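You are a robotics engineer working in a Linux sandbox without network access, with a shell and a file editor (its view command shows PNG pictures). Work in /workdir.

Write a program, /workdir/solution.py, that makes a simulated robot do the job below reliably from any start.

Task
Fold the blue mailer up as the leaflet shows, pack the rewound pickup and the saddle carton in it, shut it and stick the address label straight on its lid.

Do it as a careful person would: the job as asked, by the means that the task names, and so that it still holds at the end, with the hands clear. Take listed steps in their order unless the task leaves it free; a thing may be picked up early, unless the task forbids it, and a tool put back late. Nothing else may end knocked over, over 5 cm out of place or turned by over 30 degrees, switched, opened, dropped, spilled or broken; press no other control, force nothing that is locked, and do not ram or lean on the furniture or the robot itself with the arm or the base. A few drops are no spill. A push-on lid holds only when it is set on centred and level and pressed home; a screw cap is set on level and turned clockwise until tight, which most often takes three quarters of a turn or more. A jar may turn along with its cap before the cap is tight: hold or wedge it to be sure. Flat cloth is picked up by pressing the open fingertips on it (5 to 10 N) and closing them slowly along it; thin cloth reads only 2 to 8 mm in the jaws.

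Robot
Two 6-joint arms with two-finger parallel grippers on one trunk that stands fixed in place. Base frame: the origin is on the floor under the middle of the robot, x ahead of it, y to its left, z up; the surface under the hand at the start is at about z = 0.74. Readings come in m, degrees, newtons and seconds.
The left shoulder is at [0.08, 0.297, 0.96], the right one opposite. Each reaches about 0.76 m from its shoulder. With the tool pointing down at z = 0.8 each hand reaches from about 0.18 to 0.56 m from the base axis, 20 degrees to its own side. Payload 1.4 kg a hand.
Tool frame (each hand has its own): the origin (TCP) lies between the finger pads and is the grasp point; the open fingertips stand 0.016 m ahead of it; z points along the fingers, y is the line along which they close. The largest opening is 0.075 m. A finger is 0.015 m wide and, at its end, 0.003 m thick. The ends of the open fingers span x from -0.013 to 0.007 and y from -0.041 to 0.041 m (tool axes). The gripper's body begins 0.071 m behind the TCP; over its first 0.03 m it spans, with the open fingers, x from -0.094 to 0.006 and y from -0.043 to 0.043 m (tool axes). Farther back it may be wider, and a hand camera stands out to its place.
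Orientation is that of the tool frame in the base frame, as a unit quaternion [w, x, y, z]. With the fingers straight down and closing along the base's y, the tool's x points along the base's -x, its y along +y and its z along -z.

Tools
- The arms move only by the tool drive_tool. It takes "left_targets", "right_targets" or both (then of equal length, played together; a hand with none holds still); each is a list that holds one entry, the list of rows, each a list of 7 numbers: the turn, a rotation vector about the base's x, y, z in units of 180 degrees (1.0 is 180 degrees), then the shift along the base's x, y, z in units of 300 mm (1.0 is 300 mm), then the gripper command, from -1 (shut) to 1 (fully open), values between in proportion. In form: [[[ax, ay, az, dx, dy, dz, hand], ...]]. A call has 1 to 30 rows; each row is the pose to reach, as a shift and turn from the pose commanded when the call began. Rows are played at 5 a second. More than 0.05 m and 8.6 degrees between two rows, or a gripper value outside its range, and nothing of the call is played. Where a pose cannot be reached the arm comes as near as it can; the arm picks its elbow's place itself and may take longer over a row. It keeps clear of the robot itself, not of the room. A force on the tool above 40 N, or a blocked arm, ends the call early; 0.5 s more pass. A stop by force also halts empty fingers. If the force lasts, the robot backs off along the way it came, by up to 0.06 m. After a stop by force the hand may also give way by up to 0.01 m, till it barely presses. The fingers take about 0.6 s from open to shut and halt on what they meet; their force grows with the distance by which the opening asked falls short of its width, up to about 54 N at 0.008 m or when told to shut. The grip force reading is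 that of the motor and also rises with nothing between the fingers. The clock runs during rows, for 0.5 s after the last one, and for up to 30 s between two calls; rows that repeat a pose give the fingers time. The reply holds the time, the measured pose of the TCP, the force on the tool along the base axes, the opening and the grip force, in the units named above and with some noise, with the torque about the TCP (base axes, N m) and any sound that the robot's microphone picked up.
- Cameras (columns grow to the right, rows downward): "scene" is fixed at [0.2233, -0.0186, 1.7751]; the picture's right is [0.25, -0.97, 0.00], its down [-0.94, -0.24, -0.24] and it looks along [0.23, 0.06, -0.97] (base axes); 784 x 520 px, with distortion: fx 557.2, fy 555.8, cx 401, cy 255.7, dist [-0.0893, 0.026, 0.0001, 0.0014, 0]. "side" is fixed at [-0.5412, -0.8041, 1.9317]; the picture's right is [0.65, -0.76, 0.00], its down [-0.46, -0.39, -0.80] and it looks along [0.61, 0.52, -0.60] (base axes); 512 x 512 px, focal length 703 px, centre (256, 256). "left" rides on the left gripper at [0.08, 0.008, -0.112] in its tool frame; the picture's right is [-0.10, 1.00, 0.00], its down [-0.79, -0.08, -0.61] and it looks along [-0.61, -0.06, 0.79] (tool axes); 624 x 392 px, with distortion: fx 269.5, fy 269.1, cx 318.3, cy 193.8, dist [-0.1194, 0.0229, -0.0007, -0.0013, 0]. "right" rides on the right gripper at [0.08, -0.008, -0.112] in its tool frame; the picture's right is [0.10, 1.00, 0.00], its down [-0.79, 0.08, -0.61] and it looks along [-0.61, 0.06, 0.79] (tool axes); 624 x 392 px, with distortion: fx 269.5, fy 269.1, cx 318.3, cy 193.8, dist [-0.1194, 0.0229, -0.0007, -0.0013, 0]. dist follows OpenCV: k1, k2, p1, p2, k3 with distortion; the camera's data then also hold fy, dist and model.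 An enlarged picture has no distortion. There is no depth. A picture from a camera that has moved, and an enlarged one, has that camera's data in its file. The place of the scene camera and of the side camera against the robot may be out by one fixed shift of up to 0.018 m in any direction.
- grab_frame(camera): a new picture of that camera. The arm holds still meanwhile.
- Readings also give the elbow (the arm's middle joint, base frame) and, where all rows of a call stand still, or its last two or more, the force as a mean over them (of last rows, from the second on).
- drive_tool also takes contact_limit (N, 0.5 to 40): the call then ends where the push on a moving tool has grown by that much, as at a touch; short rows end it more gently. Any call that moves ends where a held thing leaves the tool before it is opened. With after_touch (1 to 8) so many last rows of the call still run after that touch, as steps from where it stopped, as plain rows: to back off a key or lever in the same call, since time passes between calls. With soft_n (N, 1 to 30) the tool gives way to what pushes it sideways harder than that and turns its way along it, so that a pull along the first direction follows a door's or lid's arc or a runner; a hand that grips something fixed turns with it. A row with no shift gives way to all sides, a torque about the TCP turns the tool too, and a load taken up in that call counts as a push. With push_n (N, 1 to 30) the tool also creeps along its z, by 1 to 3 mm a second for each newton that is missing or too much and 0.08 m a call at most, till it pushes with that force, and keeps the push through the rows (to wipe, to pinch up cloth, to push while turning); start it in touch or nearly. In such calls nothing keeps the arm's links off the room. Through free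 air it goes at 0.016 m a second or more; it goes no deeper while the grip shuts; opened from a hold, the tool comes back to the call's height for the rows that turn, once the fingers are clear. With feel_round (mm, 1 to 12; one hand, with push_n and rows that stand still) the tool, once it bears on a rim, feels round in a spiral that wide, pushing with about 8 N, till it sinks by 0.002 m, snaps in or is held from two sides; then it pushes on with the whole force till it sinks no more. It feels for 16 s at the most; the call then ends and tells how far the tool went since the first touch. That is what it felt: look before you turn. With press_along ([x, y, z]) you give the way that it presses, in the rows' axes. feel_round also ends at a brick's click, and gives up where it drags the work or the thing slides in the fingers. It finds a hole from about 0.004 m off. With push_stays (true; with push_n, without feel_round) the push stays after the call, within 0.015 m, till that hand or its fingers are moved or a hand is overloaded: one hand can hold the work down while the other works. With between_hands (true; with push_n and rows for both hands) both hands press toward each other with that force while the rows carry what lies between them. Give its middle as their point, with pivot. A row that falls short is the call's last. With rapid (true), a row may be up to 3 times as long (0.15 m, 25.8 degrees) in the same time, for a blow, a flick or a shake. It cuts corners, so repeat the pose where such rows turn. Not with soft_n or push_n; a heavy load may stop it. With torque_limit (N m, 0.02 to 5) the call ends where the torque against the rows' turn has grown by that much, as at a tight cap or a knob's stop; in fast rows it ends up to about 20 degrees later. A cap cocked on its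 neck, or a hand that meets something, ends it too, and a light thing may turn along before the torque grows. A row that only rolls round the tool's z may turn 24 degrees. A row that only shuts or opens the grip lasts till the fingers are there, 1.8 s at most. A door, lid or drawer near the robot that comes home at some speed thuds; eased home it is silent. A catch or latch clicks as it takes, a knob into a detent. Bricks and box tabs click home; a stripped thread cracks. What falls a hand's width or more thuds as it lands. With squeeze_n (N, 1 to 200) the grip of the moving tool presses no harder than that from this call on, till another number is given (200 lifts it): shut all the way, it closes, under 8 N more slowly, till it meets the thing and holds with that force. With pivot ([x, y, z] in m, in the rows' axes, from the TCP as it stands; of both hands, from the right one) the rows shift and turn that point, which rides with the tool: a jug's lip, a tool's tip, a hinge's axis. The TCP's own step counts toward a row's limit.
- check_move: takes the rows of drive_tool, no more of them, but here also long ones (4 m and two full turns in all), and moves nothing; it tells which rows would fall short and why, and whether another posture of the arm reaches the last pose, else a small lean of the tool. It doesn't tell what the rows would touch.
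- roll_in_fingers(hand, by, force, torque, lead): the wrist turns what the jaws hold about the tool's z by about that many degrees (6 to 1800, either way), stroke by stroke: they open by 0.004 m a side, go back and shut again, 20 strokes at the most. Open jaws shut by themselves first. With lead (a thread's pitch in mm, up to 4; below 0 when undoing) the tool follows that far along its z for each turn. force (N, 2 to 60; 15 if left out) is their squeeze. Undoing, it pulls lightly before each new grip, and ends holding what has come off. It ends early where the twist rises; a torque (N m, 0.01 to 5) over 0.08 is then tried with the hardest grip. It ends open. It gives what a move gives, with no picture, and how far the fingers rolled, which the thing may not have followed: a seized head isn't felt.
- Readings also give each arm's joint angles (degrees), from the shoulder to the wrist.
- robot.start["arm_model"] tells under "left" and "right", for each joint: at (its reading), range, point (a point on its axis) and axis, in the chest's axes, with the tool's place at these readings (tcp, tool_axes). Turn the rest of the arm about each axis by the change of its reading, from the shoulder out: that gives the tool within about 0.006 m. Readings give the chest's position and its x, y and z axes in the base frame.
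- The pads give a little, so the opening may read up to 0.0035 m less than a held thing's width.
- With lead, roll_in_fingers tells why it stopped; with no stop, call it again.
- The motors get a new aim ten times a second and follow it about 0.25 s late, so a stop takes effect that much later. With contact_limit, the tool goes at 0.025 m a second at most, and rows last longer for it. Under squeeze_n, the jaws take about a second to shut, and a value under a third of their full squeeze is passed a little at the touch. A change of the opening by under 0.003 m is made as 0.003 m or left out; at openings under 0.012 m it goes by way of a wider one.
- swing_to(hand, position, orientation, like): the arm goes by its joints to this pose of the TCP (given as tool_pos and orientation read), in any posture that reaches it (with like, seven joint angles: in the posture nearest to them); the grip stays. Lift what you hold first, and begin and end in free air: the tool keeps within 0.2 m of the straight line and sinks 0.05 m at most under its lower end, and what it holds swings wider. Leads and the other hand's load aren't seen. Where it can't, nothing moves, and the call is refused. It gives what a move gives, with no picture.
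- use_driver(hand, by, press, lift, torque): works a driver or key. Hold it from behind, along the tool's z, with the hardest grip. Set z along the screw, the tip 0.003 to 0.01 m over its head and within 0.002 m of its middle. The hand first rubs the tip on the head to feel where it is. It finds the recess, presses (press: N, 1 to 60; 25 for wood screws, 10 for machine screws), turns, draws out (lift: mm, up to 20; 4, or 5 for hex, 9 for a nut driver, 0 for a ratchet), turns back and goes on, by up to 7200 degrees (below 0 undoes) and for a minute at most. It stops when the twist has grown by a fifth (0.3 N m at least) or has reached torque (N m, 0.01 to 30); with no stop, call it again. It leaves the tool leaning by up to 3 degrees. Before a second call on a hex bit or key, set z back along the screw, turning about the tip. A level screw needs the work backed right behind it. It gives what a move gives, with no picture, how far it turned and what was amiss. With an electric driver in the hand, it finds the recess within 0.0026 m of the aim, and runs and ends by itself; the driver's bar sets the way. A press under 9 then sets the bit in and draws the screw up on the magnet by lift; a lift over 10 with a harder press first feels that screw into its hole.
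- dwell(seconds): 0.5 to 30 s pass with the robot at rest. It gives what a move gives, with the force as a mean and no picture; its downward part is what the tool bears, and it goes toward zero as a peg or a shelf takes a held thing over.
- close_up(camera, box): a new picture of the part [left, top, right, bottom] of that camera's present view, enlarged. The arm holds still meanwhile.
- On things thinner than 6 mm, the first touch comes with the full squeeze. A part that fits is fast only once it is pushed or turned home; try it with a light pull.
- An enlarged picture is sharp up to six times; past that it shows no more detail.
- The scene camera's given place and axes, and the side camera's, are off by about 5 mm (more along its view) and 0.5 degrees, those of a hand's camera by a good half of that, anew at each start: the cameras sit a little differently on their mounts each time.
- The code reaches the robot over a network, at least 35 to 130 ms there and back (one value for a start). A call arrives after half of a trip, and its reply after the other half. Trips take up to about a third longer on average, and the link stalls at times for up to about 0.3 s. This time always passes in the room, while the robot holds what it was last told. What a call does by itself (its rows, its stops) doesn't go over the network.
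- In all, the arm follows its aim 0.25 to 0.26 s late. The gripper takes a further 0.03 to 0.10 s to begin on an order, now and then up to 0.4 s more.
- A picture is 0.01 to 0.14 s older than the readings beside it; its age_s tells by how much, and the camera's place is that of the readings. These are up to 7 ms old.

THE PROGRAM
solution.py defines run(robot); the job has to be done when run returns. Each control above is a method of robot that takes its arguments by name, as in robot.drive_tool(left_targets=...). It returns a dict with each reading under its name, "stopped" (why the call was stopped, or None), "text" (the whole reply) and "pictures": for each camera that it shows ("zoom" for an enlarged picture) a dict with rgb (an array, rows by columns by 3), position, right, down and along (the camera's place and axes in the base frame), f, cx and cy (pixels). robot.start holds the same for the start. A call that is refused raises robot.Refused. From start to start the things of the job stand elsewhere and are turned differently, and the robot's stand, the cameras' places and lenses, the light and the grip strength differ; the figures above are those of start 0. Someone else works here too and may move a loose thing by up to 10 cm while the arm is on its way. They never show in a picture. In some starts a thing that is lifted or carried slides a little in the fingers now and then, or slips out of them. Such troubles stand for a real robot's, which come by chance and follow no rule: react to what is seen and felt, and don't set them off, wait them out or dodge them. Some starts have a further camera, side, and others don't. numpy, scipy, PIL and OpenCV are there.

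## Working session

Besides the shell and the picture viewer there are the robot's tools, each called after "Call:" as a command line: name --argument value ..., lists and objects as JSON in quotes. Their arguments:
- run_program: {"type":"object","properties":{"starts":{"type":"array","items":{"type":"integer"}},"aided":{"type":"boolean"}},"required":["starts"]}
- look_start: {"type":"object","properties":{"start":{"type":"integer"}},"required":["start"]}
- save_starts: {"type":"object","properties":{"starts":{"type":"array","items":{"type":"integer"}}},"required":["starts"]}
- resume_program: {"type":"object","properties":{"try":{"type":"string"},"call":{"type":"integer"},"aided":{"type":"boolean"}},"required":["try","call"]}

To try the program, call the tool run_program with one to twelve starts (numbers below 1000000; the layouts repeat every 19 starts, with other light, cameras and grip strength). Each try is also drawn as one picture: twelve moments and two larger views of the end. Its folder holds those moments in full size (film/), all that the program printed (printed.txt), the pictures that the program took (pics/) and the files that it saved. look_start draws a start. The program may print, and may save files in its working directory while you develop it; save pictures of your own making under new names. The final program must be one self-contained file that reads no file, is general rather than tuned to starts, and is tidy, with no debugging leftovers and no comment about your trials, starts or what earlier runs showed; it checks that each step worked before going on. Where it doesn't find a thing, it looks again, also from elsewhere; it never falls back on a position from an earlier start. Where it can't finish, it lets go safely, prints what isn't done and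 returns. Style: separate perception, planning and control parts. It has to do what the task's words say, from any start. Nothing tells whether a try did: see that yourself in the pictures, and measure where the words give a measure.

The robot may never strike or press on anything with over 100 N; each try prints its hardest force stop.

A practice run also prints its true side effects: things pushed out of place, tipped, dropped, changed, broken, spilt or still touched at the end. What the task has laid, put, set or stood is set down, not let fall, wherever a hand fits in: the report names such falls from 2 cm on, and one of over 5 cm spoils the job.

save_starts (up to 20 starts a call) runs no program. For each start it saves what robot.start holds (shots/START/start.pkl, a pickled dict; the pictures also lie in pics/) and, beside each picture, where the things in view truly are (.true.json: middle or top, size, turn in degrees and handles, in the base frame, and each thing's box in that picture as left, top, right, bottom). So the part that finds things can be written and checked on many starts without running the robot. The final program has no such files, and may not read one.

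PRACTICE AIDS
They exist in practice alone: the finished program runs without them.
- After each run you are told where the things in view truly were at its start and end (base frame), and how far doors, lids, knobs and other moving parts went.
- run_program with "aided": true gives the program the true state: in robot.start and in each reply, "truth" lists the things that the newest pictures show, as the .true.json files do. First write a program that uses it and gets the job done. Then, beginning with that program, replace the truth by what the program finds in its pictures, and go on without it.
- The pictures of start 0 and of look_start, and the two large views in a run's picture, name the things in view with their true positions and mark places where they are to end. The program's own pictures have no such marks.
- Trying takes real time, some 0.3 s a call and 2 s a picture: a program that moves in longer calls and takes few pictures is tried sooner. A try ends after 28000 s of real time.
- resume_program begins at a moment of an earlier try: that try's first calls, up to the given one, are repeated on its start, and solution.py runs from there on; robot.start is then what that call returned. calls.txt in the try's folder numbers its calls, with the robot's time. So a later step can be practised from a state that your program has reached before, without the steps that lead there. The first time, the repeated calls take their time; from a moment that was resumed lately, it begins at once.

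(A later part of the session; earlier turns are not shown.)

```bash
cd /workdir; wc -l src/*.py; cat dev/r.py; cat dev/mk.sh; cat dev/job.py
```

```text
   102 src/10_geometry.py
   158 src/20_things.py
   143 src/30_arm.py
   315 src/40_perception.py
   167 src/45_tracking.py
   208 src/50_planning.py
   614 src/55_strokes.py
   198 src/57_places.py
   178 src/60_control.py
   611 src/70_job.py
  2694 total
def run(robot):
    watchdog(600)
    j=resume(robot,'099_start25/ck_fold_ears.pkl','099_start30/ck_fold_ears.pkl','099_start35/ck_fold_ears.pkl')
    Job.play_=Job.play
    Job.play=lambda s,hand,stops,hold=1:(setattr(s,'every',1 if len(stops)>6 else 99),Job.play_(s,hand,stops,hold),setattr(s,'every',1))[1]
    for side in HANDS:
        j.roll_side(side)
        if f'{side} inner' not in j.fast: break
#!/bin/bash
cd /workdir; cat src/*.py dev/harness.py dev/job.py "$@" > solution.py; python3 -m py_compile solution.py; date +%T
# ---------------- dev job
Final=Job; final_run=run
class Job(Final):
    every=99; quiet=True; fix=np.eye(4); last=None
    def __init__(s,robot): Final.__init__(s,Spy(robot))
    def calibrate(s):
        Final.calibrate(s); cal=s.rig.calibration; spy=s.rig.robot
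        print('cal',np.round(np.percentile([float(np.std(edge_errors(v,e,s.mailer.frame,cal.camera_frame(v)))) for v,e in cal.sightings],(50,100)),1),len(cal.sightings))
        if spy.truth: s.fix=s.mailer.frame@inverse(spy.frame())
        cal.fingertips={h:[] for h in HANDS}
    def fit(s,view,old):
        dd=dict(s.doubts); t=time.time(); ok=Final.fit(s,view,old); spy=s.rig.robot; d=inverse(old.frame)@s.mailer.frame; A=s.mailer.angles; e=''
        if spy.truth:
            keep(s,view,old,dd)
            if 'blue mailer' in spy.fresh and ok:
                m=inverse(s.mailer.frame)@s.fix@spy.frame()
                if np.linalg.norm(m[:2,3])>7 or abs(yaw_of(m))>3: e=f' OFF{np.round(m[:2,3]).astype(int).tolist()}y{yaw_of(m):.0f}'
                elif spy.truth['blue mailer']['tilt']<3: s.fix=blend(s.fix,s.mailer.frame@inverse(spy.frame()),0.5)
        T={k:a for k,a in spy.angles().items() if k in spy.fresh}
        print(f'[{spy.n}] {"seen" if ok else "UNSEEN"} {(view.hand or "s")[0]} d{np.round(d[:3,3]).astype(int).tolist()}y{yaw_of(d):.0f}{e}'.replace(', ',','),' '.join(f'{SHORT[k]}={a:.0f}'+(f'?{s.doubts[k]:.0f}' if s.doubts[k]>6 else '')+(f'!{T[k]:.0f}' if abs(T.get(k,a)-a)>4 else '') for k,a in A.items() if k not in s.fast and (abs(a)>3.5 or abs(T.get(k,a)-a)>4)))
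        if getattr(s,'cheat',0): s.mailer=s.mailer.folded({k:a for k,a in T.items() if k not in s.fast})
        return ok
    def choose(s,ways,others=None):
        t=time.time()
        try: way,st=Final.choose(s,ways,others)
        except Trouble: diagnose(s,ways,4,others); raise
        if way is s.last: return way,st
        s.last=way; a,b=st[0][0].mailer.frame,sum(st,[])[-1].mailer.frame; P=lambda f:f'({f[0,3]:.0f},{f[1,3]:.0f},{yaw_of(f):.0f})'
        print(f'WAY {way.hand} {way.maker.__name__}{str([round(float(d)) if isinstance(d,float) else d for d in way.details if not isinstance(d,(dict,np.ndarray,list))]).replace(" ","")} {P(a)}{"" if np.allclose(a,b) else "->"+P(b)}',s.attitude(sum(st,[]))); return way,st
    def pin(s,hand,pin): Final.pin(s,hand,pin); s.show('pin '+s.attitude([pin])+' ',hand,s.pins[hand][0])
    def true_item(s,name):
        t=s.rig.robot.truth.get({'pickup':'rewound pickup','carton':'saddle carton','feeder':'label feeder','leaflet':'leaflet'}[name]); return f"{np.round(np.array(t['centre'])*1000).astype(int).tolist()} {t['yaw']:.0f} t{t.get('tilt')}" if t else '-'
    def survey(s):
        Final.survey(s); print('survey',s.room.near_edge,s.room.left_edge,*[f'{n}{np.round(f[:2,3]).astype(int).tolist()}{yaw_of(f):.0f}/{s.true_item(n)}' for n,f in s.things.items() if n!='leaflet'])
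    def transfer(s,way):
        name=way.details[0]; print('transfer',name,way.hand,way.details[2:4]); Final.transfer(s,way); b=s.things[name]; print('moved',name,'->',b[:2,3],round(yaw_of(b)),name in s.packed); checkpoint(s,s.rig,str(s.rig.robot.n))
    def spot(s,name,cam,*a):
        was=s.things[name]; ok=Final.spot(s,name,cam,*a); b=s.things[name]; print(f'[{s.rig.robot.n}] spot',name,cam,ok,b[:2,3],round(yaw_of(b)),'d',(b-was)[:2,3],'true',s.true_item(name)); return ok
    def show(s,tag,hand,stop=None):
        rig=s.rig; spy=rig.robot; I=inverse(s.mailer.frame); T=I@rig.tip(hand); want=(stop.mailer if stop else s.mailer).angles
        e=I[:3,:3]@(rig.tip(hand)-stop.pose)[:3,3] if stop else np.zeros(0); r=lambda v:str(np.round(v).astype(int).tolist()).replace(' ',''); M=''
        if 'blue mailer' in spy.fresh:
            m=inverse((stop.mailer if stop else s.mailer).frame)@s.fix@spy.frame(); M=f' M{r(m[:2,3])}y{yaw_of(m):.0f}t{spy.truth["blue mailer"]["tilt"]}'
        print(f'[{spy.n}] {tag} {hand[0]}{r(T[:3,3])} e{r(e)} F{r(I[:3,:3]@rig.force(hand))} o{rig.opening(hand):.1f}{M}',
              ' '.join(f'{SHORT[k]}={a:.0f}/{want[k]:.0f}' for k,a in spy.angles().items() if k in spy.fresh and k not in s.fast and max(abs(a-s.mailer.angles[k]),abs(a-want[k]))>4.5))
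    def attitude(s,stops):
        I=inverse(s.mailer.frame); f=lambda v: f'{np.degrees(np.arctan2(v[1],v[0])):.0f}'
        o=[f'{np.degrees(np.arccos(min(-T[2,2],1))):.0f}@{f(-T[:3,2])}c{f(T[:3,0])}' for T in (I@x.pose for x in stops)]
        o=[x for i,x in enumerate(o) if i==0 or x!=o[i-1]]
        return ' '.join(o if len(o)<5 else [o[int(i)] for i in np.linspace(0,len(o)-1,4)])
    def zoom(s,h,name,r=35): save(s.rig.look(h,s.rig.tip(h)[:3,3],r),name)
    def play(s,hand,stops,hold=1):
        for i in range(0,len(stops),s.every):
            part=stops[i:i+s.every]; s.rig.follow(hand,part,hold); s.show(f'{i+len(part)}/{len(stops)}',hand,part[-1])
        if stops: s.expect(stops[-1].mailer)
    def push(s,hand,stops,holding):
        f=s.rig.follow; o=OTHER[hand]; held=s.rig.tip(o)
        def follow(h,st,*a,**k):
            r=f(h,st,*a,**k)
            if h==hand and (getattr(s,'loud',0) or st[0].mailer is stops[-1].mailer):
                I=inverse(s.mailer.frame); d=s.rig.tip(o); x=''
                if holding: x=f' H{np.round(I[:3,:3]@(d-held)[:3,3]).astype(int).tolist()}r{np.round(I[:3,:3]@turn_between(held,d)).astype(int).tolist()}o{s.rig.opening(o):.1f}'.replace(', ',',')
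                s.show(f'push {np.linalg.norm(st[0].force):.1f}N{x}',h,st[0])
            return r
        s.rig.follow=follow
        try: Final.push(s,hand,stops,holding)
        finally: del s.rig.follow
    def latch(s,side,hand,pinch):
        f=s.rig.follow
        def follow(h,st,*a,**k):
            r=f(h,st,*a,**k); s.show('latch',h,st[-1]); return r
        if s.every<9: s.rig.follow=follow
        try: Final.latch(s,side,hand,pinch)
        finally: s.rig.__dict__.pop('follow',0)
    def perform(s,way,*a,**k):
        Final.perform(s,way,*a,**k); checkpoint(s,s.rig,str(s.rig.robot.n))
    def way_for(s,*steps,**k):
        t=time.time(); c=best_way(s.rig.arms,s.room,s.mailer,steps[0](s.mailer),helped=True)[0]
        print('cost',round(c,1))
        if c>7: diagnose(s,steps[0](s.mailer),1)
        return Final.way_for(s,*steps,**k)
STEPS='get_ready clear_table raise_walls fold_ears roll_sides pack fold_flaps shut_lid label finish'.split()
def do(j,first='get_ready',last='finish'):
    """Run some steps with the log in log.txt and a short account printed."""
    import sys,io,contextlib,traceback
    class Tee:
        def __init__(s): s.f=open('log.txt','w'); s.out=sys.stdout
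        def write(s,t):
            s.f.write(t); s.f.flush()
            if t.startswith('Trying'): s.out.write(f'[{j.rig.robot.n}] '+t[16:110]+'\n')
        def flush(s): pass
    t=time.time(); marks=[]; err=''; SPY[:]=[j]
    with contextlib.redirect_stdout(Tee()):
        try:
            for name in STEPS[STEPS.index(first):STEPS.index(last)+1]:
                print('=====',name); getattr(j,name)(); checkpoint(j,j.rig,name); marks.append(f'{name}:{j.rig.robot.n}')
        except Exception as e:
            err=f'FAILED {name} [{j.rig.robot.n}] {e!r}'[:200]; print(''.join(traceback.format_exc().splitlines(1)[-9:])); checkpoint(j,j.rig,'fail')
    print(*marks,err or 'OK',f'{time.time()-t:.0f}s')
def keep(j,v,old,doubts):
    spy=j.rig.robot; os.makedirs('views',exist_ok=True)
    d={k:getattr(v,k) for k in ('frame','given','focal','centre','dist','hand')}; d['jpg']=cv2.imencode('.jpg',v.rgb,[1,97])[1]
    d|=dict(truth=j.fix@spy.frame(),angles=j.mailer.angles|{k:a for k,a in spy.angles().items() if k in spy.fresh},fresh=set(spy.fresh),guess=(old.frame,old.angles),doubts=doubts,balls=[j.rig.balls(h)[0] for h in HANDS],things=dict(j.things),fast=dict(j.fast),packed=dict(j.packed))
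    pickle.dump(d,open(f'views/{spy.n:03d}.pkl','wb'))
def resume(robot,*paths):
    def off(p):
        r=Un(open('/workdir/runs/'+p,'rb')).load()[0].rig.reply; return sum(np.abs(np.subtract(r[k],robot.start[k])).sum() for k in ('left_tool_pos','right_tool_pos'))
    path=min(paths,key=off); print('from',path)
    j,spy=restore(robot,'/workdir/runs/'+path); j.rig.robot=spy; j.rig.reply=robot.start; j.mailer=j.mailer.folded({})
    for a in j.rig.arms.values(): a.load=NO_LOAD
    upgrade(j)
    return j
def why(arm,room,stops,others=None):
    for i,st in enumerate(stops):
        ok=np.flatnonzero(np.isfinite(st.cost)); q,js=arm.solve(st.poses[ok]); g=js>4; o=f'stop {i}: n {len(ok)} joints ok {g.sum()} (best {js.max(initial=-99):.0f})'
        if g.any():
            b=arm.balls(q[g],st.opening); sl=room.slack(b,st.mailer,st.touch,st.ignore,others); k=sl.argmax(); o+=f' room ok {(sl>-3).sum()} (best {sl.max():.1f})'
            if sl.max()<0:
                c=b[k]; parts={n:st.mailer.distances(c,[n])-BALL_RADII-(CLEAR_IN_TOUCH if n in st.touch else CLEAR) for n in PANELS if n not in st.ignore}
                parts|={n:B.distances(c)-BALL_RADII-CLEAR for n,B in (room.blocks|{'platform':PLATFORM}).items() if n not in st.ignore}
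                parts['table']=c[:,2]-BALL_RADII-TABLE-(CLEAR_IN_TOUCH if 'table' in st.touch else CLEAR)
                o+=' '+' '.join(f'{n}:{v.min():.0f}(back {BALL_BACK[v.argmin()]:.0f})' for n,v in parts.items() if v.min()<0)
            if (sl>-3).any(): continue
        print(o)
    for n in range(1,len(stops)+1):
        if not np.isfinite(plan_stroke(arm,room,stops[:n],others)): print('dies at',n-1); break
    I=inverse(stops[0].mailer.frame); f=lambda v: f'{np.degrees(np.arctan2(v[1],v[0])):.0f}'
    for k in (max(n-2,0),n-1):
        st=stops[k]; c=rate(arm,room,st,np.arange(len(st.cost)),others); o=np.argsort(c)[:8]
        print(k,np.isfinite(c).sum(),[f'{np.degrees(np.arccos(min(-T[2,2],1))):.0f}@{f(-T[:3,2])}c{f(T[:3,0])}:{x:.1f}' for T,x in zip(I@st.poses[o],c[o])])
def reason(arm,room,st,others=None):
    ok=np.flatnonzero(np.isfinite(st.cost)); q,js=arm.solve(st.poses[ok]); g=js>4
    if not g.any():
        k=js.argmax(); d=np.degrees(np.minimum(q[k]-arm.limits[:,0],arm.limits[:,1]-q[k])); return f'j{d.argmin()}:{js[k]:.0f}'
    b=arm.balls(q[g],st.opening); sl=room.slack(b,st.mailer,st.touch,st.ignore,others); c=b[sl.argmax()]
    if sl.max()>room.least: return 'turn'
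    parts={SHORT.get(n,n):st.mailer.distances(c,[n])-BALL_RADII-(CLEAR_IN_TOUCH if n in st.touch else CLEAR) for n in PANELS if n not in st.ignore}
    parts|={n:B.distances(c)-BALL_RADII-(14 if n=='platform' else CLEAR) for n,B in (room.blocks|{'platform':PLATFORM}).items() if n not in st.ignore}
    parts['table']=c[:,2]-BALL_RADII-TABLE-(CLEAR_IN_TOUCH if 'table' in st.touch else CLEAR)
    n=min(parts,key=lambda n:parts[n].min()); return f'{n}:{parts[n].min():.0f}b{BALL_BACK[parts[n].argmin()]:.0f}'
def diagnose(j,ways,n=8,others=None):
    got=[]
    for w in ways:
        k,h,c=[d for d in w.details if not isinstance(d,(dict,np.ndarray))],w.hand,w.cost
        stops=sum(w.strokes(j.mailer),[]); arm=j.rig.arms[h]
        bad=[i for i,st in enumerate(stops) if not np.isfinite(rate(arm,j.room,st,np.flatnonzero(np.isfinite(st.cost)),others)).any()]
        got.append((len(bad)+c/10,h,k,bad,stops))
    for _,h,k,bad,stops in sorted(got,key=lambda g:g[0])[:n]:
        print(h[0],k,len(stops),' '.join(f'{i}={reason(j.rig.arms[h],j.room,stops[i],others)}' for i in bad[:7]) or f'{plan_stroke(j.rig.arms[h],j.room,stops,others):.1f}')
def upgrade(j):
    j.every=99; j.rig.unsure=set(HANDS); j.room.least=-6.0

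_plan_route=plan_route
def plan_route(*a):
    t=time.time()
    try: return _plan_route(*a)
    except Trouble:
        with open(f'route_{int(time.time())%10000}.pkl','wb') as f: Pk(f).dump(a)
        raise
    finally:
        if time.time()-t>3: print(f'route took {time.time()-t:.0f}s')
def peek(j,hand):
    """dev: a side view of the box with a free hand"""
    s=SIDE[hand]; arm=j.rig.arms[hand]
    for lean,d in itertools.product((30,20,10,0),(190,220,160)):
        tip=j.mailer.frame@pose((s*d,-25,60),turn(Y,s*lean)@turn(Z,90+90*s)@DOWN); q,sl=arm.solve(tip)
        if sl>5 and j.room.slack(arm.balls(q[None],75),j.mailer,others=j.rig.claims(OTHER[hand]))[0]>5:
            j.go(hand,tip,75); return True

_read_label=read_label; SPY=[]
def read_label(view,e):
    a=_read_label(view,e)
    if SPY:
        j=SPY[0]; spy=j.rig.robot; t=spy.truth.get('address label'); os.makedirs('labels',exist_ok=True)
        pickle.dump((dict(frame=view.frame,given=view.given,focal=view.focal,centre=view.centre,dist=view.dist,hand=view.hand,jpg=cv2.imencode('.jpg',view.rgb,[1,97])[1],balls=[j.rig.balls(h)[0] for h in HANDS],e=e,t=t,M=j.mailer.frame)),open(f'labels/{spy.n:03d}.pkl','wb'))
        print(f'[{spy.n}] label amiss',a if a is None else (a[:2,3],round(yaw_of(a),1)),'exp',(inverse(j.mailer.frame)@e)[:3,3],'true',t and (apply(inverse(spy.frame()),np.array(t['centre'])*1000),round(t['yaw']-yaw_of(spy.frame()),1),t['tilt']))
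    return a
```

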